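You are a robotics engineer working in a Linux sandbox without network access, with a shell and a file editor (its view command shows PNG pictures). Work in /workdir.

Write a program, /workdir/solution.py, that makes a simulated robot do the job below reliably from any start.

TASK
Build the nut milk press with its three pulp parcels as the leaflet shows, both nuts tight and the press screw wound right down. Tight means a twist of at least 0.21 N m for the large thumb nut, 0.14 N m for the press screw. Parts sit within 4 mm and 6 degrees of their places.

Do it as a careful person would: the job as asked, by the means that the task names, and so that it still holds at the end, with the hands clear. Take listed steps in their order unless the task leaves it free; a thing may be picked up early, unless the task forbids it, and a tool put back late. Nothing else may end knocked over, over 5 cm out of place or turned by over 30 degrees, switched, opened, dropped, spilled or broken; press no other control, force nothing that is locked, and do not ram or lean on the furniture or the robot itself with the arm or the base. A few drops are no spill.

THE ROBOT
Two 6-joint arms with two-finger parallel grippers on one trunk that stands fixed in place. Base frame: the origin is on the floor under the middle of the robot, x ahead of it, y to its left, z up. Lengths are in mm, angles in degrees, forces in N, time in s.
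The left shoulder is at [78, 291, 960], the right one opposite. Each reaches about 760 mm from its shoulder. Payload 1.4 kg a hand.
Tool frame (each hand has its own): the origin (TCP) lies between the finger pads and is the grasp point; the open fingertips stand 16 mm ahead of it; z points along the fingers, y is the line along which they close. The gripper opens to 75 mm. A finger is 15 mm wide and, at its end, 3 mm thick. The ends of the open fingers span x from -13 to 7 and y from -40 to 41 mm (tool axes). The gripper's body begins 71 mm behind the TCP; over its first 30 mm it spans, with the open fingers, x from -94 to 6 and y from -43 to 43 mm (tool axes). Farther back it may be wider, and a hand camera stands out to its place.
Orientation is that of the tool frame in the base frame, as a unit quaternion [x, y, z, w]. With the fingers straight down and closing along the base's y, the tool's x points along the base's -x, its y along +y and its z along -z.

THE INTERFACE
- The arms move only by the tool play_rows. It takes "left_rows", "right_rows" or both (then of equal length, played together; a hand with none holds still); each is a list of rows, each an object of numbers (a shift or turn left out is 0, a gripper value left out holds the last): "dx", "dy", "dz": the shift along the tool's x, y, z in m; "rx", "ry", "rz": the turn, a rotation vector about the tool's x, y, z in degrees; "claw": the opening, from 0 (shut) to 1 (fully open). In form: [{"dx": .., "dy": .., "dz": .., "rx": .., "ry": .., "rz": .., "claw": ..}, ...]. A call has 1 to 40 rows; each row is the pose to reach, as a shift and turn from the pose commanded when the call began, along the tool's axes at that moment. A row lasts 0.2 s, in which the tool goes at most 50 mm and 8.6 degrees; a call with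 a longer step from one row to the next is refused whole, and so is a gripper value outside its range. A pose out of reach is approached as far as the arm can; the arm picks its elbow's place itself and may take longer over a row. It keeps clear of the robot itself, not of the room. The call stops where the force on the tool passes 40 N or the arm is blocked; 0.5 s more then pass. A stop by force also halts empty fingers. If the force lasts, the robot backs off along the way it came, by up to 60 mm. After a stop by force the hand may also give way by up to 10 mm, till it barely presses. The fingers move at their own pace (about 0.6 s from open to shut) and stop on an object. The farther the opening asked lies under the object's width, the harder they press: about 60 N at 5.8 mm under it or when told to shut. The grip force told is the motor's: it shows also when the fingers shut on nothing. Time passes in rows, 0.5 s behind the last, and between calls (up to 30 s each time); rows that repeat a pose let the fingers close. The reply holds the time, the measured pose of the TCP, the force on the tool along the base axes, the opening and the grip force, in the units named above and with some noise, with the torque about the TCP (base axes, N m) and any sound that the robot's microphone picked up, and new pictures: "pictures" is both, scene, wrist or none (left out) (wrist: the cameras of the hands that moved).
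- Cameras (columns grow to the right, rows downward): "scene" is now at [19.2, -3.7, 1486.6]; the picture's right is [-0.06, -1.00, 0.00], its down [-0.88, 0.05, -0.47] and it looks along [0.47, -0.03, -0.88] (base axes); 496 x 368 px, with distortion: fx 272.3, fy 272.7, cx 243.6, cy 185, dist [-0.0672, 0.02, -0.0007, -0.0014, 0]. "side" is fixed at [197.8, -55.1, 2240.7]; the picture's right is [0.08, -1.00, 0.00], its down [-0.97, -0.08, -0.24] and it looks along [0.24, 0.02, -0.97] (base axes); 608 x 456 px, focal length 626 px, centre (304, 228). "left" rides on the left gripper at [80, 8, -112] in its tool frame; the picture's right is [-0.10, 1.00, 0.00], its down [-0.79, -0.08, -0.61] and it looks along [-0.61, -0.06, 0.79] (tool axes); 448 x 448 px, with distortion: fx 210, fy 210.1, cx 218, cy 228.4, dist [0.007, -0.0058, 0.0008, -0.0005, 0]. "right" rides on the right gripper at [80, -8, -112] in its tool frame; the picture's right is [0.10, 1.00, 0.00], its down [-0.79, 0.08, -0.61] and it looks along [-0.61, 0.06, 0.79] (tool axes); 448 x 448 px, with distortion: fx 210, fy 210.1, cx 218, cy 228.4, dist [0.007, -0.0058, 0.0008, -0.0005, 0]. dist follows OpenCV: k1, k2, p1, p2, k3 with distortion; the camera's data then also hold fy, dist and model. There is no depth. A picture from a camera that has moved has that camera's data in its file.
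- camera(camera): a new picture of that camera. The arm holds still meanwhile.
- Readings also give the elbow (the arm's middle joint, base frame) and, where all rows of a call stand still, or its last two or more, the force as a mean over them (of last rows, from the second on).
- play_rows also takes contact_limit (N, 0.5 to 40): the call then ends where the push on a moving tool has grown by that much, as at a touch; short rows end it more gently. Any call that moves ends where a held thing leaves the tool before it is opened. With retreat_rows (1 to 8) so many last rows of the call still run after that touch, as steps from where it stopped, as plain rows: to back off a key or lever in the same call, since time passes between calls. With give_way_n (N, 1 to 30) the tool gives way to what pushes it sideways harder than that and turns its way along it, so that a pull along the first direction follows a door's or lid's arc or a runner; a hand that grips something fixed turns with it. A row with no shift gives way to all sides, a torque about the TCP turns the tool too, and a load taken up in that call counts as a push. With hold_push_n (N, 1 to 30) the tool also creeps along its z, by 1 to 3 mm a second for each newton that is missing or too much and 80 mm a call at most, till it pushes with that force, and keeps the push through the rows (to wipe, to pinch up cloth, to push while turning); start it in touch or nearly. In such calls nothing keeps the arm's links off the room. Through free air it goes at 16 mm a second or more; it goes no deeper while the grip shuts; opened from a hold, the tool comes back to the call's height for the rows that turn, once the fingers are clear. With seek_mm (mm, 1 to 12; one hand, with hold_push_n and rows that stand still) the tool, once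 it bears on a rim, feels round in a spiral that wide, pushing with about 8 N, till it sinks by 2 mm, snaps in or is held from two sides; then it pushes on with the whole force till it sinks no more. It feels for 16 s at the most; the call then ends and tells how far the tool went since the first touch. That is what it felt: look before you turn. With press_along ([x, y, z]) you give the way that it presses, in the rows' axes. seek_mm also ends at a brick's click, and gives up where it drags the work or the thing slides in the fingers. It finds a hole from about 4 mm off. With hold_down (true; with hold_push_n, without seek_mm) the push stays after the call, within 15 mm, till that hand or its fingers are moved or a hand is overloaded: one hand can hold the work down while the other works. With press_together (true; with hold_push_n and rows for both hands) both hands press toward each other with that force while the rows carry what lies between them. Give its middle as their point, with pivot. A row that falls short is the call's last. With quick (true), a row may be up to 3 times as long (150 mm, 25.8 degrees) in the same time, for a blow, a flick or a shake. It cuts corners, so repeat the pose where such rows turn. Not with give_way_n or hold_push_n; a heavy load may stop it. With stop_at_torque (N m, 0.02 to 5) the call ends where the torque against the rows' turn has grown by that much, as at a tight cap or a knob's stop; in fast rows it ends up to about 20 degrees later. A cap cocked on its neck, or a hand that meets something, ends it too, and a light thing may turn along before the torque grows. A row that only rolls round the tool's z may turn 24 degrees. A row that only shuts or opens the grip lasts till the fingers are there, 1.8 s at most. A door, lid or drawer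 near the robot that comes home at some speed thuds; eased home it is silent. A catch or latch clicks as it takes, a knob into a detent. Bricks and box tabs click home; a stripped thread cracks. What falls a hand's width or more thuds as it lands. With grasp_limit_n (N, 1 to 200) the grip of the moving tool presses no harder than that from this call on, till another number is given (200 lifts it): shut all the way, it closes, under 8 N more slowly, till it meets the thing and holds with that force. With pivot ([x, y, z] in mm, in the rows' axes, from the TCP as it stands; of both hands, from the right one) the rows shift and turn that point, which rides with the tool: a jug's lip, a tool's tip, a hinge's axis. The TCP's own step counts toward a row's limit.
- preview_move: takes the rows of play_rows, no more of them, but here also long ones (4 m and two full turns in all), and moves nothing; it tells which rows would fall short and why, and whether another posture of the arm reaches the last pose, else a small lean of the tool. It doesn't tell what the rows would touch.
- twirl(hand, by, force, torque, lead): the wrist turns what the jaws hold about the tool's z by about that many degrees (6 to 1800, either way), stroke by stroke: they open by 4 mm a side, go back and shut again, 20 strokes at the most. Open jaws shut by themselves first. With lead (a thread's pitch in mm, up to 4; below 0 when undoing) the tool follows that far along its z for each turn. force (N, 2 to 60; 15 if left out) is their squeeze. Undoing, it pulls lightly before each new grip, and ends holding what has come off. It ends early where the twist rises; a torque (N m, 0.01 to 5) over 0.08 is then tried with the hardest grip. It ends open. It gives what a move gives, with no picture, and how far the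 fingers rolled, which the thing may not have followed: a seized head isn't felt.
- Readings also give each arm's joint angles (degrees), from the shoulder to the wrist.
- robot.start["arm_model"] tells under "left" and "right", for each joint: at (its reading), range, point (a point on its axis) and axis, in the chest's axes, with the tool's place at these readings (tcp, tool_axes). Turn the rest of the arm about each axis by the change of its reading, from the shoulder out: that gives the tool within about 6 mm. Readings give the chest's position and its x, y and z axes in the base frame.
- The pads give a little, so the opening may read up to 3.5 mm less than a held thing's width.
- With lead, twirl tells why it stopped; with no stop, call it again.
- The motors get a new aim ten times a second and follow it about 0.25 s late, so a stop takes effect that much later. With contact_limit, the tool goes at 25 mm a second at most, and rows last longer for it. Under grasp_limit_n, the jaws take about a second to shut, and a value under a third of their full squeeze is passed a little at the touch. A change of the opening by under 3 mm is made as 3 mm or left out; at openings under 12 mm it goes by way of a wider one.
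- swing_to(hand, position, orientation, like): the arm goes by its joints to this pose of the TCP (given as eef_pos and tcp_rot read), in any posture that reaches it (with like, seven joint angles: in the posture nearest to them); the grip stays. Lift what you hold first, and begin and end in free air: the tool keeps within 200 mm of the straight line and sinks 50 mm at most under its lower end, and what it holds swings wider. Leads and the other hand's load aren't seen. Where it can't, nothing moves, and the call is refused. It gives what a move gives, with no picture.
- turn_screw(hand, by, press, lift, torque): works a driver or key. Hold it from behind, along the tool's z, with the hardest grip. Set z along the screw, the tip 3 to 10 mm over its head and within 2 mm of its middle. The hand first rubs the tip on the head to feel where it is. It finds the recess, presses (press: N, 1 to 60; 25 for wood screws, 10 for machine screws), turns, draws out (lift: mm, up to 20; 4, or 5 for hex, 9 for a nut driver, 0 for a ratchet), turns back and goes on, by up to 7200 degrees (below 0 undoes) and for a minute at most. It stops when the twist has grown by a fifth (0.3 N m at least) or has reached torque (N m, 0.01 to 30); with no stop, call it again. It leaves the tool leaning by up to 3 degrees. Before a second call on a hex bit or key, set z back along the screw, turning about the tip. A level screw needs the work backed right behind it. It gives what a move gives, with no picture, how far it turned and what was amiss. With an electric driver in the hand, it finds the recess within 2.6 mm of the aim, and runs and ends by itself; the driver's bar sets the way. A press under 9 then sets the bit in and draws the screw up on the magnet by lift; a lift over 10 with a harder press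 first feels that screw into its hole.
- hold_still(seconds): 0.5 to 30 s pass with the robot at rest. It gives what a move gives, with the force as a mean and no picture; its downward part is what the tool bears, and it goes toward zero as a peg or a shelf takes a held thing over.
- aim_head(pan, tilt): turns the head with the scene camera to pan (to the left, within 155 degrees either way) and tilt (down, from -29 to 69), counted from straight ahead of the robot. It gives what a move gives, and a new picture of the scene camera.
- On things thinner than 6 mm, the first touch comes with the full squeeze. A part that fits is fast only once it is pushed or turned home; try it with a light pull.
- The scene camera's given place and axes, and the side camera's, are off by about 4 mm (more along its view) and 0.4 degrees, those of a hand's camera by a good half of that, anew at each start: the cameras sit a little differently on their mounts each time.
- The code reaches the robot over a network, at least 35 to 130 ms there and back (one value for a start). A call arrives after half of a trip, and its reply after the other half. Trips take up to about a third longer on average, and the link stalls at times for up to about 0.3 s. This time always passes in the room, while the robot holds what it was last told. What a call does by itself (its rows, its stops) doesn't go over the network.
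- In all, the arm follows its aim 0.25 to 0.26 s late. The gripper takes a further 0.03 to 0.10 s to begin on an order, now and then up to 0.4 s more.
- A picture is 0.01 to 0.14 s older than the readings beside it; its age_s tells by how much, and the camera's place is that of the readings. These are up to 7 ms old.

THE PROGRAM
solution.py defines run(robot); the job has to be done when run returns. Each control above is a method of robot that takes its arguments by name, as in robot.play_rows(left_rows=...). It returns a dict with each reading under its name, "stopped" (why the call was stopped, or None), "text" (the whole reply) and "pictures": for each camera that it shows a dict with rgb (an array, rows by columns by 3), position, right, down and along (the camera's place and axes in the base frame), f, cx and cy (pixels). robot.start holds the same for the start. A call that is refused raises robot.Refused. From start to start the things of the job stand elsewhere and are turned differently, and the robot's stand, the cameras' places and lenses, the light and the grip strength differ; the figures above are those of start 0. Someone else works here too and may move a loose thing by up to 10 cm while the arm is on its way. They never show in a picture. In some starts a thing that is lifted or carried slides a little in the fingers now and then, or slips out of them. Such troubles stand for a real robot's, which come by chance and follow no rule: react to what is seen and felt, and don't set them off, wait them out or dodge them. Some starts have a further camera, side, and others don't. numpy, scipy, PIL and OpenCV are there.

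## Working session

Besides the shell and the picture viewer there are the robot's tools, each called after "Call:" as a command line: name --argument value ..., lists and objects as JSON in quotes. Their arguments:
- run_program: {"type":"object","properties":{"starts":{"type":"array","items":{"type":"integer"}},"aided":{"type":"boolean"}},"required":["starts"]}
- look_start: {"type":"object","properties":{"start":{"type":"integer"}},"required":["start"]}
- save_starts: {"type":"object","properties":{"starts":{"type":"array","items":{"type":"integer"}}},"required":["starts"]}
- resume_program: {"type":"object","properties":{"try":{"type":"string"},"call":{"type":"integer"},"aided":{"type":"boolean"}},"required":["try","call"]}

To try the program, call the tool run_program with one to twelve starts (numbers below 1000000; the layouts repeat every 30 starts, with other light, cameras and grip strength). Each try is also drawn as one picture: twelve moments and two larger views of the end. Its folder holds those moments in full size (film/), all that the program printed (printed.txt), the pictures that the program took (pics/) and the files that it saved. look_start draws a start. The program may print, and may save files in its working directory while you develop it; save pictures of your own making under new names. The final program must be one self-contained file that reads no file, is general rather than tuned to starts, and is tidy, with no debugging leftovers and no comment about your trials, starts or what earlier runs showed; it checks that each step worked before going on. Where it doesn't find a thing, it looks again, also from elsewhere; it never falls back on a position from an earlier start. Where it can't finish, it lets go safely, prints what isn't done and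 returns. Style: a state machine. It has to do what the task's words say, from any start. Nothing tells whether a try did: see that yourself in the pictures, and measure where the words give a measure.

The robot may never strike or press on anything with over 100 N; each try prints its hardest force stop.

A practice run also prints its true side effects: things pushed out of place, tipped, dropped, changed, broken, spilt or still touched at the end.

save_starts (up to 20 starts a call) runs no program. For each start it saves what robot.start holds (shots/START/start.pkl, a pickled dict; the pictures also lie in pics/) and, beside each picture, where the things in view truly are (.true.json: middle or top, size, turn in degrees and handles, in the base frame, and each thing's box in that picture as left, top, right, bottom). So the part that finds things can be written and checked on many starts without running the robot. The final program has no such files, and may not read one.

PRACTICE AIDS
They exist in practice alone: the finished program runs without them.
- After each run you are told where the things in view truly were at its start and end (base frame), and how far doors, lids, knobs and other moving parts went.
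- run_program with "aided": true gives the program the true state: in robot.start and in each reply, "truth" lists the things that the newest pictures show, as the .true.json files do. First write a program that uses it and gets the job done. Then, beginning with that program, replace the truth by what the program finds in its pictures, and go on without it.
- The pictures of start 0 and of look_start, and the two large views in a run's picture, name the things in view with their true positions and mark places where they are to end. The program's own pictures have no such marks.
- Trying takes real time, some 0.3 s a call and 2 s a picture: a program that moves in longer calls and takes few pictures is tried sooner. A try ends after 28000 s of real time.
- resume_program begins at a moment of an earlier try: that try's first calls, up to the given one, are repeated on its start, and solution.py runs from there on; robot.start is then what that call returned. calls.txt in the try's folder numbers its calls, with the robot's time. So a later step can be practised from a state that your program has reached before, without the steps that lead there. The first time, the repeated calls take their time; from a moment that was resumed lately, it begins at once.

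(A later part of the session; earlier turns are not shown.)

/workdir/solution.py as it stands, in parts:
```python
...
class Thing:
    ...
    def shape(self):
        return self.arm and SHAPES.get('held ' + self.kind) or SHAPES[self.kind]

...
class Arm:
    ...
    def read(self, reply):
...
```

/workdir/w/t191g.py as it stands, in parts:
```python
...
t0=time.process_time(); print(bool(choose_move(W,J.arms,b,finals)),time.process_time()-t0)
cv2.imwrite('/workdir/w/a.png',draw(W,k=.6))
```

Call:
run_program --starts '[251,255,197,198,199,230,231,232,233,236]'

```text
start 251: the program ran to its end; ended at 2431 s after 1582 calls; force stops 0; side effects: none; picture: runs/037_start251/film.png
truly, at the start (base frame, mm): press base middle [525.0, 56.0, 846.0], turned -88.0 degrees; catch cup middle [368.0, -19.0, 758.0], turned 112.0 degrees; brass sieve middle [275.0, -80.0, 752.0], turned -49.0 degrees; drip pan middle [602.0, -170.0, 748.0], turned -88.0 degrees; short drain rack middle [634.0, -324.0, 745.0], turned -35.0 degrees; pulp parcel middle [446.0, -119.0, 748.0], turned 4.0 degrees; long press rack middle [433.0, 314.0, 744.0], turned -89.0 degrees; pulp parcel middle [452.0, -196.0, 748.0], turned 3.0 degrees; long press rack middle [519.0, 315.0, 744.0], turned -89.0 degrees; pulp parcel middle [452.0, -290.0, 748.0], turned 29.0 degrees; pressing board middle [643.0, 353.0, 748.0], turned -86.0 degrees; red thrust block middle [303.0, 151.0, 748.0], turned -175.0 degrees; green cross bar middle [310.0, 311.0, 747.0], turned 59.0 degrees; steel collar middle [312.0, -325.0, 744.0], turned -52.0 degrees; steel collar middle [347.0, -139.0, 744.0], turned 18.0 degrees; large thumb nut middle [334.0, -260.0, 747.0], turned -118.0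 degrees
truly, at the end (base frame, mm): press base middle [350.0, 304.0, 846.0], turned -96.0 degrees; catch cup middle [288.0, 311.0, 772.0], turned 168.0 degrees; brass sieve middle [287.0, 311.0, 790.0], turned 22.0 degrees; drip pan middle [358.0, 303.0, 816.0], turned -96.0 degrees; short drain rack middle [376.0, 301.0, 817.0], turned 84.0 degrees; pulp parcel middle [377.0, 301.0, 830.0], turned 84.0 degrees; long press rack middle [378.0, 302.0, 866.0], turned -96.0 degrees; pulp parcel middle [378.0, 301.0, 854.0], turned 84.0 degrees; long press rack middle [378.0, 302.0, 842.0], turned -96.0 degrees; pulp parcel middle [378.0, 300.0, 878.0], turned -97.0 degrees; pressing board middle [377.0, 301.0, 894.0], turned 83.0 degrees; red thrust block middle [377.0, 301.0, 906.0], turned -91.0 degrees; green cross bar middle [377.0, 302.0, 925.0], turned 84.0 degrees; steel collar middle [366.0, 205.0, 936.0], turned 16.0 degrees; steel collar middle [388.0, 397.0, 936.0], turned 100.0 degrees; large thumb nut middle [388.0, 397.0, 947.0], turned 52.0 degrees
Step 1 done: cup
Step 2 done: sieve
Step 3 done: pan
Step 4 done: short rack
Step 5 done: parcel
Step 6 done: rack
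Step 7 done: parcel
Step 8 done: rack
Step 9 done: parcel
Step 10 done: board
Step 11 done: block
Step 12 done: bar
Step 13 done: collar
Step 14 done: collar
Step 15 done: nut
Step 16 done: nut
Step 17 done: screw
The press is built.

start 255: the program ran to its end; ended at 2682 s after 1781 calls; force stops 0; side effects: none; picture: runs/037_start255/film.png
truly, at the start (base frame, mm): press base middle [672.0, 97.0, 846.0], turned -93.0 degrees; catch cup middle [487.0, 31.0, 758.0], turned 125.0 degrees; brass sieve middle [362.0, 307.0, 752.0], turned -47.0 degrees; drip pan middle [687.0, -110.0, 748.0], turned 0.0 degrees; short drain rack middle [753.0, -274.0, 745.0], turned -24.0 degrees; pulp parcel middle [476.0, -64.0, 748.0], turned 4.0 degrees; long press rack middle [526.0, 353.0, 744.0], turned -93.0 degrees; pulp parcel middle [535.0, -154.0, 748.0], turned 0.0 degrees; long press rack middle [615.0, 384.0, 744.0], turned -90.0 degrees; pulp parcel middle [575.0, -271.0, 748.0], turned 135.0 degrees; pressing board middle [705.0, 371.0, 748.0], turned -96.0 degrees; red thrust block middle [371.0, 151.0, 748.0], turned -22.0 degrees; green cross bar middle [452.0, 403.0, 747.0], turned -88.0 degrees; steel collar middle [401.0, -337.0, 744.0], turned -82.0 degrees; steel collar middle [388.0, -88.0, 744.0], turned -116.0 degrees; large thumb nut middle [409.0, -196.0, 747.0], turned -105.0 degrees
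truly, at the end (base frame, mm): press base middle [399.0, 318.0, 845.0], turned -89.0 degrees; catch cup middle [337.0, 316.0, 770.0], turned 53.0 degrees; brass sieve middle [336.0, 316.0, 788.0], turned -45.0 degrees; drip pan middle [408.0, 318.0, 816.0], turned -89.0 degrees; short drain rack middle [424.0, 319.0, 816.0], turned 91.0 degrees; pulp parcel middle [427.0, 318.0, 829.0], turned -89.0 degrees; long press rack middle [426.0, 318.0, 841.0], turned -89.0 degrees; pulp parcel middle [425.0, 318.0, 853.0], turned -89.0 degrees; long press rack middle [425.0, 318.0, 865.0], turned -89.0 degrees; pulp parcel middle [425.0, 317.0, 877.0], turned 91.0 degrees; pressing board middle [425.0, 318.0, 893.0], turned -89.0 degrees; red thrust block middle [423.0, 318.0, 905.0], turned 10.0 degrees; green cross bar middle [425.0, 319.0, 924.0], turned -89.0 degrees; steel collar middle [427.0, 221.0, 935.0], turned -65.0 degrees; steel collar middle [423.0, 415.0, 935.0], turned -160.0 degrees; large thumb nut middle [423.0, 415.0, 947.0], turned -7.0 degrees
Step 1 done: cup
Step 2 done: sieve
Step 3 done: pan
Step 4 done: short rack
Trouble: the parcel has been moved
Step 5 done: parcel
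Step 6 done: rack
Step 7 done: parcel
Step 8 done: rack
Step 9 done: parcel
Step 10 done: board
Step 11 done: block
Step 12 done: bar
Step 13 done: collar
Step 14 done: collar
Step 15 done: nut
Step 16 done: nut
Step 17 done: screw
The press is built.

start 197: the program ran to its end; ended at 2435 s after 1577 calls; force stops 0; side effects: none; picture: runs/037_start197/film.png
truly, at the start (base frame, mm): press base middle [503.0, 166.0, 846.0], turned -8.0 degrees; catch cup middle [299.0, 112.0, 758.0], turned -175.0 degrees; brass sieve middle [223.0, 166.0, 752.0], turned 85.0 degrees; drip pan middle [546.0, -59.0, 748.0], turned 67.0 degrees; short drain rack middle [548.0, -261.0, 745.0], turned 106.0 degrees; pulp parcel middle [342.0, -46.0, 748.0], turned -5.0 degrees; long press rack middle [370.0, 418.0, 744.0], turned -91.0 degrees; pulp parcel middle [400.0, -154.0, 748.0], turned 106.0 degrees; long press rack middle [476.0, 480.0, 744.0], turned -93.0 degrees; pulp parcel middle [379.0, -283.0, 748.0], turned -98.0 degrees; pressing board middle [589.0, 472.0, 748.0], turned 97.0 degrees; red thrust block middle [248.0, 260.0, 748.0], turned 82.0 degrees; green cross bar middle [289.0, 469.0, 747.0], turned -94.0 degrees; steel collar middle [291.0, 23.0, 744.0], turned 70.0 degrees; steel collar middle [288.0, -250.0, 744.0], turned 120.0 degrees; large thumb nut middle [319.0, -149.0, 747.0], turned -122.0 degrees
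truly, at the end (base frame, mm): press base middle [454.0, 222.0, 846.0], turned 77.0 degrees; catch cup middle [513.0, 209.0, 772.0], turned -113.0 degrees; brass sieve middle [512.0, 209.0, 790.0], turned 89.0 degrees; drip pan middle [444.0, 224.0, 816.0], turned 77.0 degrees; short drain rack middle [425.0, 228.0, 817.0], turned -103.0 degrees; pulp parcel middle [429.0, 228.0, 830.0], turned 78.0 degrees; long press rack middle [428.0, 228.0, 842.0], turned -103.0 degrees; pulp parcel middle [427.0, 225.0, 854.0], turned -103.0 degrees; long press rack middle [427.0, 228.0, 866.0], turned -103.0 degrees; pulp parcel middle [428.0, 228.0, 878.0], turned 77.0 degrees; pressing board middle [427.0, 229.0, 894.0], turned -103.0 degrees; red thrust block middle [426.0, 229.0, 906.0], turned 100.0 degrees; green cross bar middle [427.0, 229.0, 925.0], turned -102.0 degrees; steel collar middle [405.0, 134.0, 936.0], turned 145.0 degrees; steel collar middle [448.0, 323.0, 936.0], turned -80.0 degrees; large thumb nut middle [406.0, 134.0, 947.0], turned -129.0 degrees
Trouble: the cup does not go in
Step 1 done: cup
Step 2 done: sieve
Step 3 done: pan
Step 4 done: short rack
Step 5 done: parcel
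Step 6 done: rack
Step 7 done: parcel
Step 8 done: rack
Step 9 done: parcel
Step 10 done: board
Step 11 done: block
Step 12 done: bar
Step 13 done: collar
Step 14 done: collar
Step 15 done: nut
Step 16 done: nut
Step 17 done: screw
The press is built.

start 198: the program ran to its end; ended at 2606 s after 1699 calls; force stops 0; side effects: none; picture: runs/037_start198/film.png
truly, at the start (base frame, mm): press base middle [565.0, 147.0, 846.0], turned -86.0 degrees; catch cup middle [366.0, 103.0, 758.0], turned 86.0 degrees; brass sieve middle [473.0, -307.0, 752.0], turned 40.0 degrees; drip pan middle [613.0, -64.0, 748.0], turned -89.0 degrees; short drain rack middle [592.0, -242.0, 745.0], turned 119.0 degrees; pulp parcel middle [421.0, -30.0, 748.0], turned 1.0 degrees; long press rack middle [415.0, 463.0, 744.0], turned -95.0 degrees; pulp parcel middle [426.0, -112.0, 748.0], turned 5.0 degrees; long press rack middle [540.0, 460.0, 744.0], turned -71.0 degrees; pulp parcel middle [425.0, -220.0, 748.0], turned 0.0 degrees; pressing board middle [763.0, 492.0, 748.0], turned -96.0 degrees; red thrust block middle [265.0, 168.0, 748.0], turned -175.0 degrees; green cross bar middle [307.0, 451.0, 747.0], turned -81.0 degrees; steel collar middle [288.0, -213.0, 744.0], turned 31.0 degrees; steel collar middle [274.0, 43.0, 744.0], turned 179.0 degrees; large thumb nut middle [314.0, -122.0, 747.0], turned -91.0 degrees
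truly, at the end (base frame, mm): press base middle [376.0, 449.0, 846.0], turned -66.0 degrees; catch cup middle [319.0, 422.0, 772.0], turned 140.0 degrees; brass sieve middle [319.0, 423.0, 790.0], turned 170.0 degrees; drip pan middle [383.0, 452.0, 816.0], turned -65.0 degrees; short drain rack middle [401.0, 460.0, 817.0], turned -66.0 degrees; pulp parcel middle [402.0, 460.0, 830.0], turned 114.0 degrees; long press rack middle [401.0, 461.0, 866.0], turned -66.0 degrees; pulp parcel middle [402.0, 459.0, 854.0], turned -66.0 degrees; long press rack middle [401.0, 461.0, 842.0], turned -66.0 degrees; pulp parcel middle [401.0, 461.0, 878.0], turned -66.0 degrees; pressing board middle [401.0, 459.0, 894.0], turned 114.0 degrees; red thrust block middle [400.0, 460.0, 906.0], turned -120.0 degrees; green cross bar middle [400.0, 460.0, 925.0], turned -66.0 degrees; steel collar middle [440.0, 371.0, 936.0], turned 101.0 degrees; steel collar middle [361.0, 548.0, 936.0], turned -37.0 degrees; large thumb nut middle [361.0, 548.0, 947.0], turned -32.0 degrees
Step 1 done: cup
Step 2 done: sieve
Trouble: the left arm was stopped: stopped in row 6 (left hand): the held thing left the tool; the commanded pose is now the measured one
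Step 3 done: pan
Step 4 done: short rack
Step 5 done: parcel
Step 6 done: rack
Step 7 done: parcel
Step 8 done: rack
Trouble: the parcel does not sit
Step 9 done: parcel
Step 10 done: board
Step 11 done: block
Step 12 done: bar
Step 13 done: collar
Step 14 done: collar
Step 15 done: nut
Step 16 done: nut
Step 17 done: screw
The press is built.

start 199: the program ran to its end; ended at 2621 s after 1702 calls; force stops 0; side effects: none; picture: runs/037_start199/film.png
truly, at the start (base frame, mm): press base middle [555.0, 152.0, 846.0], turned -94.0 degrees; catch cup middle [342.0, 253.0, 758.0], turned 101.0 degrees; brass sieve middle [337.0, -2.0, 752.0], turned 7.0 degrees; drip pan middle [608.0, -67.0, 748.0], turned -91.0 degrees; short drain rack middle [777.0, -214.0, 745.0], turned 85.0 degrees; pulp parcel middle [444.0, -25.0, 748.0], turned -6.0 degrees; long press rack middle [412.0, 419.0, 744.0], turned -86.0 degrees; pulp parcel middle [442.0, -119.0, 748.0], turned 0.0 degrees; long press rack middle [527.0, 415.0, 744.0], turned -83.0 degrees; pulp parcel middle [534.0, -193.0, 748.0], turned 7.0 degrees; pressing board middle [706.0, 466.0, 748.0], turned -23.0 degrees; red thrust block middle [350.0, -97.0, 748.0], turned -83.0 degrees; green cross bar middle [342.0, 431.0, 747.0], turned -91.0 degrees; steel collar middle [649.0, -293.0, 744.0], turned 39.0 degrees; steel collar middle [481.0, -299.0, 744.0], turned 146.0 degrees; large thumb nut middle [404.0, -239.0, 747.0], turned -133.0 degrees
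truly, at the end (base frame, mm): press base middle [350.0, 366.0, 846.0], turned -82.0 degrees; catch cup middle [288.0, 357.0, 772.0], turned 124.0 degrees; brass sieve middle [287.0, 357.0, 790.0], turned 61.0 degrees; drip pan middle [359.0, 366.0, 816.0], turned -82.0 degrees; short drain rack middle [376.0, 369.0, 817.0], turned -82.0 degrees; pulp parcel middle [379.0, 369.0, 830.0], turned 98.0 degrees; long press rack middle [378.0, 370.0, 866.0], turned -82.0 degrees; pulp parcel middle [377.0, 372.0, 854.0], turned -82.0 degrees; long press rack middle [378.0, 370.0, 842.0], turned 98.0 degrees; pulp parcel middle [378.0, 368.0, 878.0], turned 97.0 degrees; pressing board middle [377.0, 369.0, 894.0], turned 98.0 degrees; red thrust block middle [376.0, 370.0, 906.0], turned 76.0 degrees; green cross bar middle [377.0, 369.0, 925.0], turned -82.0 degrees; steel collar middle [390.0, 273.0, 936.0], turned -180.0 degrees; steel collar middle [364.0, 465.0, 936.0], turned -30.0 degrees; large thumb nut middle [391.0, 273.0, 947.0], turned 6.0 degrees
Trouble: the fingers do not get down beside the rack
Trouble: the left arm was stopped: stopped in row 7 (left hand): the held thing left the tool; the commanded pose is now the measured one
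Step 1 done: cup
Step 2 done: sieve
Step 3 done: pan
Step 4 done: short rack
Step 5 done: parcel
Step 6 done: rack
Step 7 done: parcel
Step 8 done: rack
Step 9 done: parcel
Step 10 done: board
Step 11 done: block
Step 12 done: bar
Step 13 done: collar
Step 14 done: collar
Step 15 done: nut
Step 16 done: nut
Step 17 done: screw
The press is built.

start 230: the program ran to its end; ended at 2804 s after 1898 calls; force stops 0; side effects: none; picture: runs/037_start230/film.png
truly, at the start (base frame, mm): press base middle [523.0, 92.0, 846.0], turned -88.0 degrees; catch cup middle [205.0, 295.0, 758.0], turned 30.0 degrees; brass sieve middle [267.0, -102.0, 752.0], turned 178.0 degrees; drip pan middle [552.0, -124.0, 748.0], turned 6.0 degrees; short drain rack middle [708.0, -280.0, 745.0], turned -116.0 degrees; pulp parcel middle [392.0, -79.0, 748.0], turned -5.0 degrees; long press rack middle [383.0, 346.0, 744.0], turned -92.0 degrees; pulp parcel middle [404.0, -200.0, 748.0], turned -15.0 degrees; long press rack middle [474.0, 370.0, 744.0], turned -93.0 degrees; pulp parcel middle [433.0, -359.0, 748.0], turned 17.0 degrees; pressing board middle [639.0, 434.0, 748.0], turned 3.0 degrees; red thrust block middle [386.0, 142.0, 748.0], turned -87.0 degrees; green cross bar middle [297.0, 432.0, 747.0], turned -92.0 degrees; steel collar middle [455.0, -269.0, 744.0], turned 72.0 degrees; steel collar middle [249.0, -180.0, 744.0], turned -175.0 degrees; large thumb nut middle [391.0, -283.0, 747.0], turned -69.0 degrees
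truly, at the end (base frame, mm): press base middle [357.0, 303.0, 846.0], turned -88.0 degrees; catch cup middle [295.0, 301.0, 772.0], turned 33.0 degrees; brass sieve middle [294.0, 301.0, 790.0], turned -120.0 degrees; drip pan middle [366.0, 303.0, 816.0], turned -88.0 degrees; short drain rack middle [383.0, 304.0, 817.0], turned -88.0 degrees; pulp parcel middle [386.0, 303.0, 830.0], turned -88.0 degrees; long press rack middle [385.0, 303.0, 866.0], turned -89.0 degrees; pulp parcel middle [386.0, 303.0, 854.0], turned 92.0 degrees; long press rack middle [386.0, 304.0, 842.0], turned 92.0 degrees; pulp parcel middle [386.0, 304.0, 878.0], turned 92.0 degrees; pressing board middle [385.0, 305.0, 894.0], turned -88.0 degrees; red thrust block middle [385.0, 304.0, 906.0], turned -55.0 degrees; green cross bar middle [384.0, 305.0, 925.0], turned 91.0 degrees; steel collar middle [387.0, 207.0, 936.0], turned 97.0 degrees; steel collar middle [382.0, 400.0, 936.0], turned -85.0 degrees; large thumb nut middle [388.0, 207.0, 947.0], turned 86.0 degrees
Trouble: the left arm was stopped: stopped in row 1 (left hand): the held thing left the tool; the commanded pose is now the measured one
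Step 1 done: cup
Step 2 done: sieve
Trouble: the left arm does not reach along a line
Trouble: the pan does not sit
Step 3 done: pan
Step 4 done: short rack
Step 5 done: parcel
Step 6 done: rack
Step 7 done: parcel
Trouble: the rack does not go in
Step 8 done: rack
Step 9 done: parcel
Step 10 done: board
Step 11 done: block
Step 12 done: bar
Step 13 done: collar
Step 14 done: collar
Step 15 done: nut
Step 16 done: nut
Step 17 done: screw
The press is built.

start 231: the program ran to its end; ended at 2619 s after 1756 calls; force stops 0; side effects: none; picture: runs/037_start231/film.png
truly, at the start (base frame, mm): press base middle [586.0, 115.0, 846.0], turned 177.0 degrees; catch cup middle [416.0, 66.0, 758.0], turned -88.0 degrees; brass sieve middle [360.0, -23.0, 752.0], turned -104.0 degrees; drip pan middle [647.0, -121.0, 748.0], turned -82.0 degrees; short drain rack middle [679.0, -307.0, 745.0], turned 133.0 degrees; pulp parcel middle [488.0, -39.0, 748.0], turned -6.0 degrees; long press rack middle [460.0, 381.0, 744.0], turned -90.0 degrees; pulp parcel middle [488.0, -138.0, 748.0], turned -4.0 degrees; long press rack middle [548.0, 388.0, 744.0], turned -88.0 degrees; pulp parcel middle [489.0, -325.0, 748.0], turned -142.0 degrees; pressing board middle [691.0, 364.0, 748.0], turned -108.0 degrees; red thrust block middle [330.0, 58.0, 748.0], turned 161.0 degrees; green cross bar middle [375.0, 383.0, 747.0], turned -81.0 degrees; steel collar middle [424.0, 212.0, 744.0], turned -150.0 degrees; steel collar middle [396.0, -231.0, 744.0], turned -28.0 degrees; large thumb nut middle [367.0, -166.0, 747.0], turned -103.0 degrees
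truly, at the end (base frame, mm): press base middle [427.0, 382.0, 846.0], turned 108.0 degrees; catch cup middle [484.0, 401.0, 772.0], turned -101.0 degrees; brass sieve middle [483.0, 400.0, 790.0], turned -41.0 degrees; drip pan middle [417.0, 378.0, 816.0], turned 108.0 degrees; short drain rack middle [398.0, 373.0, 817.0], turned 108.0 degrees; pulp parcel middle [400.0, 375.0, 830.0], turned -73.0 degrees; long press rack middle [400.0, 374.0, 866.0], turned 108.0 degrees; pulp parcel middle [401.0, 376.0, 854.0], turned -73.0 degrees; long press rack middle [401.0, 375.0, 842.0], turned -72.0 degrees; pulp parcel middle [401.0, 374.0, 878.0], turned 108.0 degrees; pressing board middle [400.0, 374.0, 894.0], turned 108.0 degrees; red thrust block middle [399.0, 373.0, 906.0], turned -137.0 degrees; green cross bar middle [400.0, 374.0, 925.0], turned -73.0 degrees; steel collar middle [371.0, 466.0, 936.0], turned 80.0 degrees; large thumb nut middle [430.0, 281.0, 947.0], turned 18.0 degrees; large thumb nut middle [371.0, 466.0, 947.0], turned 163.0 degrees
Trouble: the cup does not go in
Step 1 done: cup
Step 2 done: sieve
Trouble: the pan has been moved
Step 3 done: pan
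Step 4 done: short rack
Step 5 done: parcel
Step 6 done: rack
Step 7 done: parcel
Step 8 done: rack
Step 9 done: parcel
Step 10 done: board
Step 11 done: block
Step 12 done: bar
Step 13 done: collar
Step 14 done: collar
Step 15 done: nut
Step 16 done: nut
Step 17 done: screw
The press is built.

start 232: the program ran to its end; ended at 2831 s after 1851 calls; force stops 0; side effects: none; picture: runs/037_start232/film.png
truly, at the start (base frame, mm): press base middle [624.0, 75.0, 846.0], turned 0.0 degrees; catch cup middle [435.0, 32.0, 758.0], turned 23.0 degrees; brass sieve middle [351.0, -25.0, 752.0], turned -88.0 degrees; drip pan middle [676.0, -112.0, 748.0], turned -93.0 degrees; short drain rack middle [717.0, -299.0, 745.0], turned -96.0 degrees; pulp parcel middle [465.0, -80.0, 748.0], turned 10.0 degrees; long press rack middle [486.0, 359.0, 744.0], turned -88.0 degrees; pulp parcel middle [501.0, -164.0, 748.0], turned 7.0 degrees; long press rack middle [564.0, 365.0, 744.0], turned -91.0 degrees; pulp parcel middle [487.0, -256.0, 748.0], turned -12.0 degrees; pressing board middle [676.0, 369.0, 748.0], turned 78.0 degrees; red thrust block middle [342.0, -136.0, 748.0], turned -74.0 degrees; green cross bar middle [404.0, 366.0, 747.0], turned 90.0 degrees; steel collar middle [347.0, -313.0, 744.0], turned 74.0 degrees; steel collar middle [362.0, -240.0, 744.0], turned -117.0 degrees; large thumb nut middle [379.0, -190.0, 747.0], turned -96.0 degrees
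truly, at the end (base frame, mm): press base middle [371.0, 344.0, 846.0], turned -80.0 degrees; catch cup middle [310.0, 333.0, 772.0], turned 3.0 degrees; brass sieve middle [309.0, 333.0, 790.0], turned -33.0 degrees; drip pan middle [380.0, 346.0, 816.0], turned -79.0 degrees; short drain rack middle [397.0, 350.0, 817.0], turned -79.0 degrees; pulp parcel middle [399.0, 349.0, 830.0], turned -79.0 degrees; long press rack middle [400.0, 349.0, 866.0], turned -80.0 degrees; pulp parcel middle [400.0, 350.0, 854.0], turned 100.0 degrees; long press rack middle [399.0, 350.0, 842.0], turned 100.0 degrees; pulp parcel middle [400.0, 350.0, 878.0], turned 100.0 degrees; pressing board middle [399.0, 348.0, 894.0], turned -80.0 degrees; red thrust block middle [399.0, 350.0, 906.0], turned -3.0 degrees; green cross bar middle [398.0, 350.0, 925.0], turned -80.0 degrees; steel collar middle [415.0, 254.0, 936.0], turned 93.0 degrees; steel collar middle [381.0, 444.0, 936.0], turned 28.0 degrees; large thumb nut middle [381.0, 445.0, 947.0], turned 67.0 degrees
Step 1 done: cup
Step 2 done: sieve
Step 3 done: pan
Step 4 done: short rack
Step 5 done: parcel
Step 6 done: rack
Step 7 done: parcel
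Step 8 done: rack
Step 9 done: parcel
Step 10 done: board
Step 11 done: block
Step 12 done: bar
Step 13 done: collar
Step 14 done: collar
Step 15 done: nut
Step 16 done: nut
Step 17 done: screw
The press is built.

start 233: the program ran to its end; ended at 2455 s after 1589 calls; force stops 0; side effects: none; picture: runs/037_start233/film.png
truly, at the start (base frame, mm): press base middle [573.0, 112.0, 846.0], turned -92.0 degrees; catch cup middle [374.0, 74.0, 758.0], turned -147.0 degrees; brass sieve middle [331.0, -208.0, 752.0], turned -78.0 degrees; drip pan middle [643.0, -124.0, 748.0], turned -98.0 degrees; short drain rack middle [641.0, -305.0, 745.0], turned -178.0 degrees; pulp parcel middle [461.0, -81.0, 748.0], turned -4.0 degrees; long press rack middle [477.0, 379.0, 744.0], turned -84.0 degrees; pulp parcel middle [498.0, -154.0, 748.0], turned 2.0 degrees; long press rack middle [601.0, 391.0, 744.0], turned -90.0 degrees; pulp parcel middle [491.0, -250.0, 748.0], turned 2.0 degrees; pressing board middle [756.0, 405.0, 748.0], turned 51.0 degrees; red thrust block middle [400.0, -4.0, 748.0], turned 143.0 degrees; green cross bar middle [363.0, 337.0, 747.0], turned 112.0 degrees; steel collar middle [398.0, -213.0, 744.0], turned -178.0 degrees; steel collar middle [333.0, -274.0, 744.0], turned 93.0 degrees; large thumb nut middle [367.0, -136.0, 747.0], turned -143.0 degrees
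truly, at the end (base frame, mm): press base middle [400.0, 335.0, 846.0], turned -85.0 degrees; catch cup middle [337.0, 329.0, 772.0], turned -113.0 degrees; brass sieve middle [336.0, 329.0, 790.0], turned -57.0 degrees; drip pan middle [408.0, 335.0, 816.0], turned -85.0 degrees; short drain rack middle [425.0, 337.0, 817.0], turned 95.0 degrees; pulp parcel middle [427.0, 337.0, 830.0], turned -85.0 degrees; long press rack middle [427.0, 338.0, 842.0], turned -85.0 degrees; pulp parcel middle [428.0, 337.0, 854.0], turned -85.0 degrees; long press rack middle [428.0, 338.0, 866.0], turned -85.0 degrees; pulp parcel middle [428.0, 337.0, 878.0], turned -85.0 degrees; pressing board middle [427.0, 337.0, 894.0], turned 95.0 degrees; red thrust block middle [427.0, 337.0, 906.0], turned -167.0 degrees; green cross bar middle [427.0, 337.0, 925.0], turned -85.0 degrees; steel collar middle [418.0, 434.0, 936.0], turned -84.0 degrees; steel collar middle [436.0, 241.0, 936.0], turned 174.0 degrees; large thumb nut middle [418.0, 434.0, 947.0], turned -118.0 degrees
Step 1 done: cup
Step 2 done: sieve
Step 3 done: pan
Step 4 done: short rack
Step 5 done: parcel
Step 6 done: rack
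Step 7 done: parcel
Step 8 done: rack
Step 9 done: parcel
Step 10 done: board
Step 11 done: block
Step 12 done: bar
Step 13 done: collar
Step 14 done: collar
Step 15 done: nut
Step 16 done: nut
Step 17 done: screw
The press is built.

start 236: the program ran to its end; ended at 2441 s after 1584 calls; force stops 0; side effects: none; picture: runs/037_start236/film.png
truly, at the start (base frame, mm): press base middle [555.0, 211.0, 846.0], turned -92.0 degrees; catch cup middle [354.0, 319.0, 758.0], turned 89.0 degrees; brass sieve middle [328.0, -101.0, 752.0], turned 151.0 degrees; drip pan middle [646.0, -24.0, 748.0], turned -87.0 degrees; short drain rack middle [712.0, -202.0, 745.0], turned 42.0 degrees; pulp parcel middle [366.0, 99.0, 748.0], turned 33.0 degrees; long press rack middle [469.0, 506.0, 744.0], turned -96.0 degrees; pulp parcel middle [425.0, -17.0, 748.0], turned 3.0 degrees; long press rack middle [621.0, 582.0, 744.0], turned -87.0 degrees; pulp parcel middle [505.0, -188.0, 748.0], turned 113.0 degrees; pressing board middle [732.0, 460.0, 748.0], turned -84.0 degrees; red thrust block middle [316.0, 499.0, 748.0], turned -96.0 degrees; green cross bar middle [383.0, 487.0, 747.0], turned -94.0 degrees; steel collar middle [474.0, -95.0, 744.0], turned 81.0 degrees; steel collar middle [329.0, 200.0, 744.0], turned -71.0 degrees; large thumb nut middle [412.0, -84.0, 747.0], turned -110.0 degrees
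truly, at the end (base frame, mm): press base middle [372.0, 409.0, 846.0], turned -73.0 degrees; catch cup middle [312.0, 391.0, 772.0], turned -118.0 degrees; brass sieve middle [310.0, 391.0, 790.0], turned -59.0 degrees; drip pan middle [379.0, 412.0, 816.0], turned -73.0 degrees; short drain rack middle [396.0, 417.0, 817.0], turned 106.0 degrees; pulp parcel middle [398.0, 416.0, 854.0], turned 106.0 degrees; long press rack middle [399.0, 418.0, 842.0], turned -73.0 degrees; pulp parcel middle [399.0, 416.0, 830.0], turned 106.0 degrees; long press rack middle [398.0, 417.0, 866.0], turned -74.0 degrees; pulp parcel middle [398.0, 416.0, 878.0], turned -74.0 degrees; pressing board middle [397.0, 417.0, 894.0], turned -74.0 degrees; red thrust block middle [397.0, 418.0, 906.0], turned -124.0 degrees; green cross bar middle [398.0, 416.0, 925.0], turned -73.0 degrees; steel collar middle [425.0, 324.0, 936.0], turned 127.0 degrees; steel collar middle [370.0, 510.0, 936.0], turned 36.0 degrees; large thumb nut middle [370.0, 510.0, 947.0], turned -68.0 degrees
Step 1 done: cup
Step 2 done: sieve
Step 3 done: pan
Step 4 done: short rack
Step 5 done: parcel
Step 6 done: rack
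Step 7 done: parcel
Step 8 done: rack
Step 9 done: parcel
Step 10 done: board
Step 11 done: block
Step 12 done: bar
Step 13 done: collar
Step 14 done: collar
Trouble: the left arm was stopped: stopped in row 18 (left hand): the held thing left the tool; the commanded pose is now the measured one
Step 15 done: nut
Step 16 done: nut
Step 17 done: screw
The press is built.
```

```bash
cd /workdir; export OMP_NUM_THREADS=1 OPENBLAS_NUM_THREADS=1; cmp solution.py w/solution_037.py && cmp solution.py runs/037_start236/solution.py && echo "same as the tested file"; grep -n "trace(\|open(\|truth\|pickle\|imwrite" solution.py
cat > w/meas.py <<'EOF'
import numpy as np
# base; cup; sieve; pan; then the centred stack (short rack, 3 parcels + 2 racks, board, block, bar); then collars and nuts
D={251:"350 304 -96|288 311|287 311|358 303 -96|376 301 84;377 301 84;378 302 -96;378 301 84;378 302 -96;378 300 -97;377 301 83;377 301;377 302 84|366 205;388 397;388 397",
255:"399 318 -89|337 316|336 316|408 318 -89|424 319 91;427 318 -89;426 318 -89;425 318 -89;425 318 -89;425 317 91;425 318 -89;423 318;425 319 -89|427 221;423 415;423 415",
197:"454 222 77|513 209|512 209|444 224 77|425 228 -103;429 228 78;428 228 -103;427 225 -103;427 228 -103;428 228 77;427 229 -103;426 229;427 229 -102|405 134;448 323;406 134",
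198:"376 449 -66|319 422|319 423|383 452 -65|401 460 -66;402 460 114;401 461 -66;402 459 -66;401 461 -66;401 461 -66;401 459 114;400 460;400 460 -66|440 371;361 548;361 548",
199:"350 366 -82|288 357|287 357|359 366 -82|376 369 -82;379 369 98;378 370 -82;377 372 -82;378 370 98;378 368 97;377 369 98;376 370;377 369 -82|390 273;364 465;391 273",
230:"357 303 -88|295 301|294 301|366 303 -88|383 304 -88;386 303 -88;385 303 -89;386 303 92;386 304 92;386 304 92;385 305 -88;385 304;384 305 91|387 207;382 400;388 207",
231:"427 382 108|484 401|483 400|417 378 108|398 373 108;400 375 -73;400 374 108;401 376 -73;401 375 -72;401 374 108;400 374 108;399 373;400 374 -73|371 466;430 281;371 466",
232:"371 344 -80|310 333|309 333|380 346 -79|397 350 -79;399 349 -79;400 349 -80;400 350 100;399 350 100;400 350 100;399 348 -80;399 350;398 350 -80|415 254;381 444;381 445",
233:"400 335 -85|337 329|336 329|408 335 -85|425 337 95;427 337 -85;427 338 -85;428 337 -85;428 338 -85;428 337 -85;427 337 95;427 337;427 337 -85|418 434;436 241;418 434",
236:"372 409 -73|312 391|310 391|379 412 -73|396 417 106;398 416 106;399 418 -73;399 416 106;398 417 -74;398 416 -74;397 417 -74;397 418;398 416 -73|425 324;370 510;370 510"}
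src=open('/workdir/solution.py').read(); g={}; exec(src,g); PX,PY,RY=g['POST_X'],g['POST_Y'],g['RING_Y']; print(PX,PY,RY)
for s,t in D.items():
    b,cup,sv,pan,st,po=[[list(map(float,x.split())) for x in p.split(';')] for p in t.split('|')]
    bx,by,a=b[0]; u=np.exp(1j*np.radians(a)); loc=lambda p:(complex(p[0],p[1])-complex(bx,by))/u
    d=[abs(loc(p)-1j*RY) for p in cup+sv]+[abs(loc(pan[0])-1j*(PY-18))]+[abs(loc(p)-1j*PY) for p in st]+[min(abs(loc(p)-(k*PX+1j*PY)) for k in(-1,1)) for p in po]
    print(s,'worst mm %.1f (part %d)'%(max(d),np.argmax(d)),'worst deg',max(abs((p[2]-a+90)%180-90) for p in pan+st if len(p)>2))
EOF
python w/meas.py
cat > w/ends.py <<'EOF'
import glob,cv2,numpy as np
ims=[]
for s in (251,255,197,198,199,230,231,232,233,236):
    f=sorted(glob.glob(f'/workdir/runs/037_start{s}/pics/*_left.png'),key=lambda f:int(f.split('/')[-1].split('_')[0]))[-1]
    im=cv2.resize(cv2.imread(f)[20:300,84:364],(300,300),interpolation=cv2.INTER_CUBIC); im=(255*(im/255.)**.75).astype(np.uint8); cv2.putText(im,str(s),(4,18),0,.7,(0,255,255),2)
    e=cv2.imread(sorted(glob.glob(f'/workdir/runs/037_start{s}/film/*.png'))[-1]); h,w=e.shape[:2]; e=cv2.resize(e[int(.3*h):int(.8*h),int(.12*w):int(.12*w)+int(.5*h)],(300,300),interpolation=cv2.INTER_CUBIC)
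    ims.append(np.vstack([im,e]))
cv2.imwrite('/workdir/w/a.png',np.vstack([np.hstack(ims[:5]),np.hstack(ims[5:])]))
EOF
python w/ends.py
```

```text
same as the tested file
65:    return np.r_[T[:3, 3], axis * np.degrees(np.arctan2(sine, (np.trace(R) - 1) / 2)) / max(sine, 1e-12)]
99:                  [R[2, 1] - R[1, 2], R[0, 2] - R[2, 0], R[1, 0] - R[0, 1], np.trace(R)]])
97.0 28.0 -61.8
251 worst mm 1.9 (part 2) worst deg 1.0
255 worst mm 4.0 (part 10) worst deg 0.0
197 worst mm 3.3 (part 6) worst deg 1.0
198 worst mm 2.4 (part 2) worst deg 1.0
199 worst mm 2.2 (part 6) worst deg 1.0
230 worst mm 2.0 (part 3) worst deg 1.0
231 worst mm 3.0 (part 1) worst deg 1.0
232 worst mm 1.9 (part 3) worst deg 1.0
233 worst mm 2.9 (part 3) worst deg 0.0
236 worst mm 2.9 (part 1) worst deg 1.0
```

View /workdir/w/a.png

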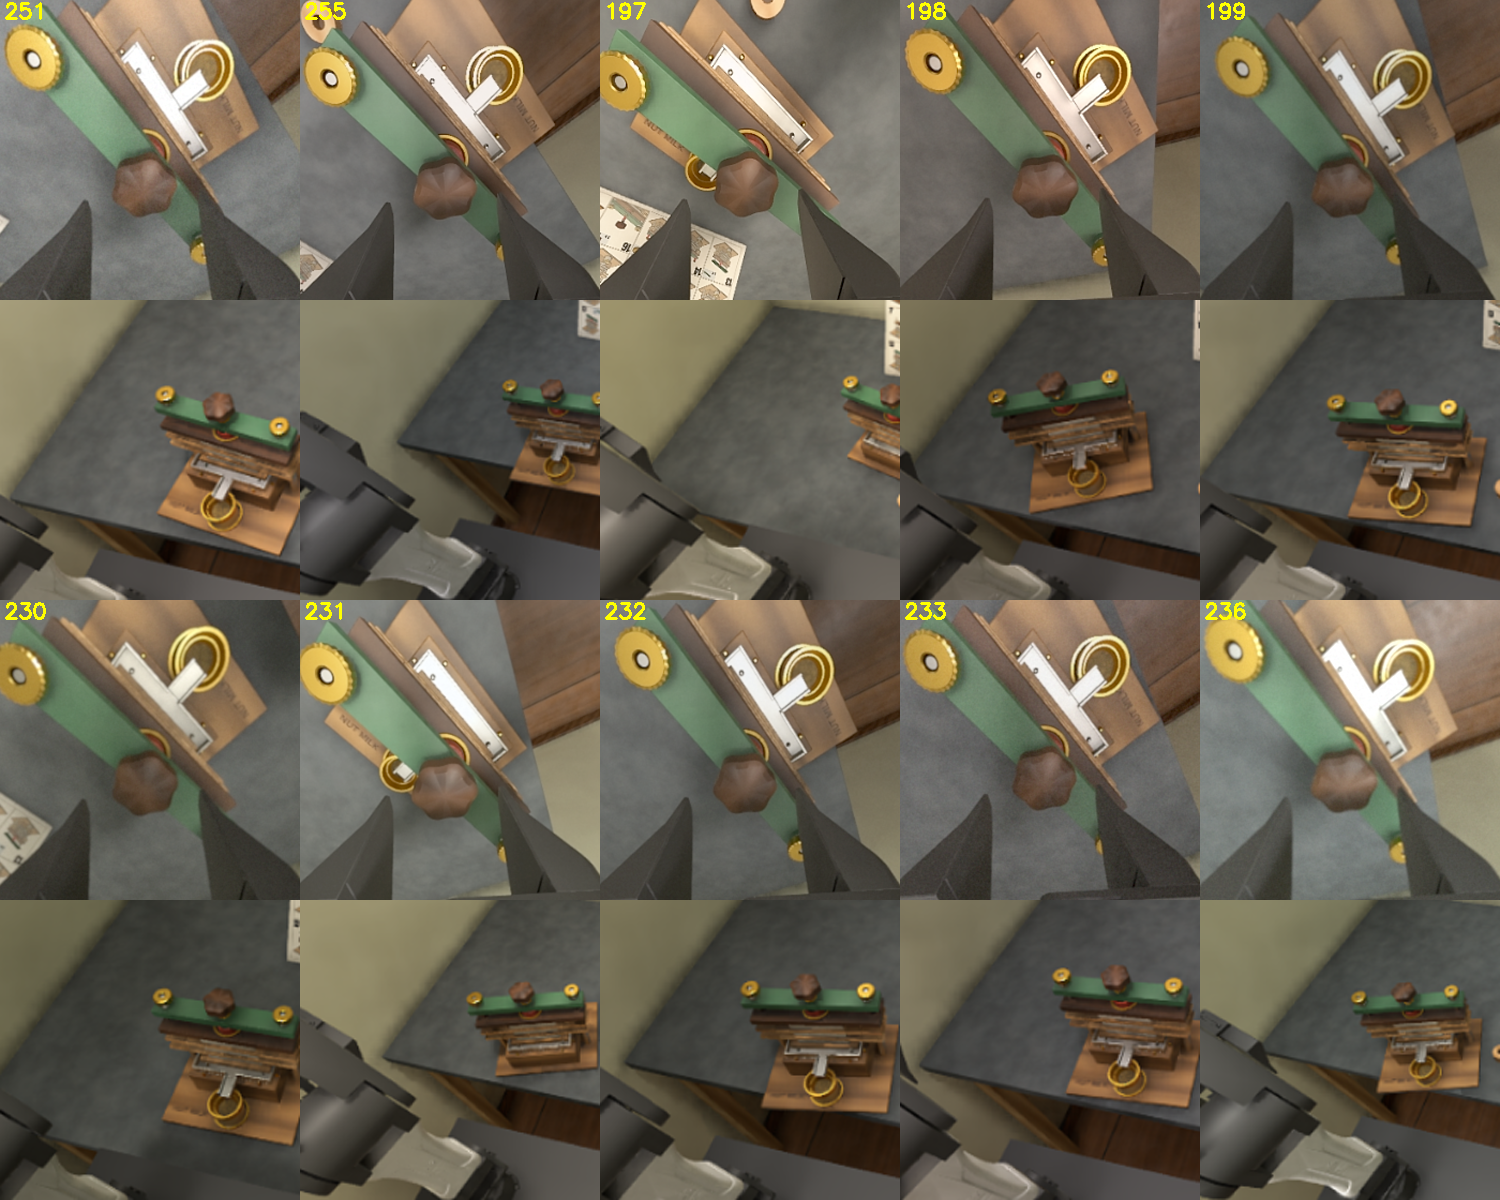

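```bash
cd /workdir && cmp solution.py w/solution_037.py && echo identical && python3 -c "import ast;ast.parse(open('solution.py').read());print('parses')" && wc -l solution.py && grep -nE "open\(|truth|pickle|imwrite|imread|np\.load|np\.save" solution.py | head
```

```text
identical
parses
2705 solution.py
```

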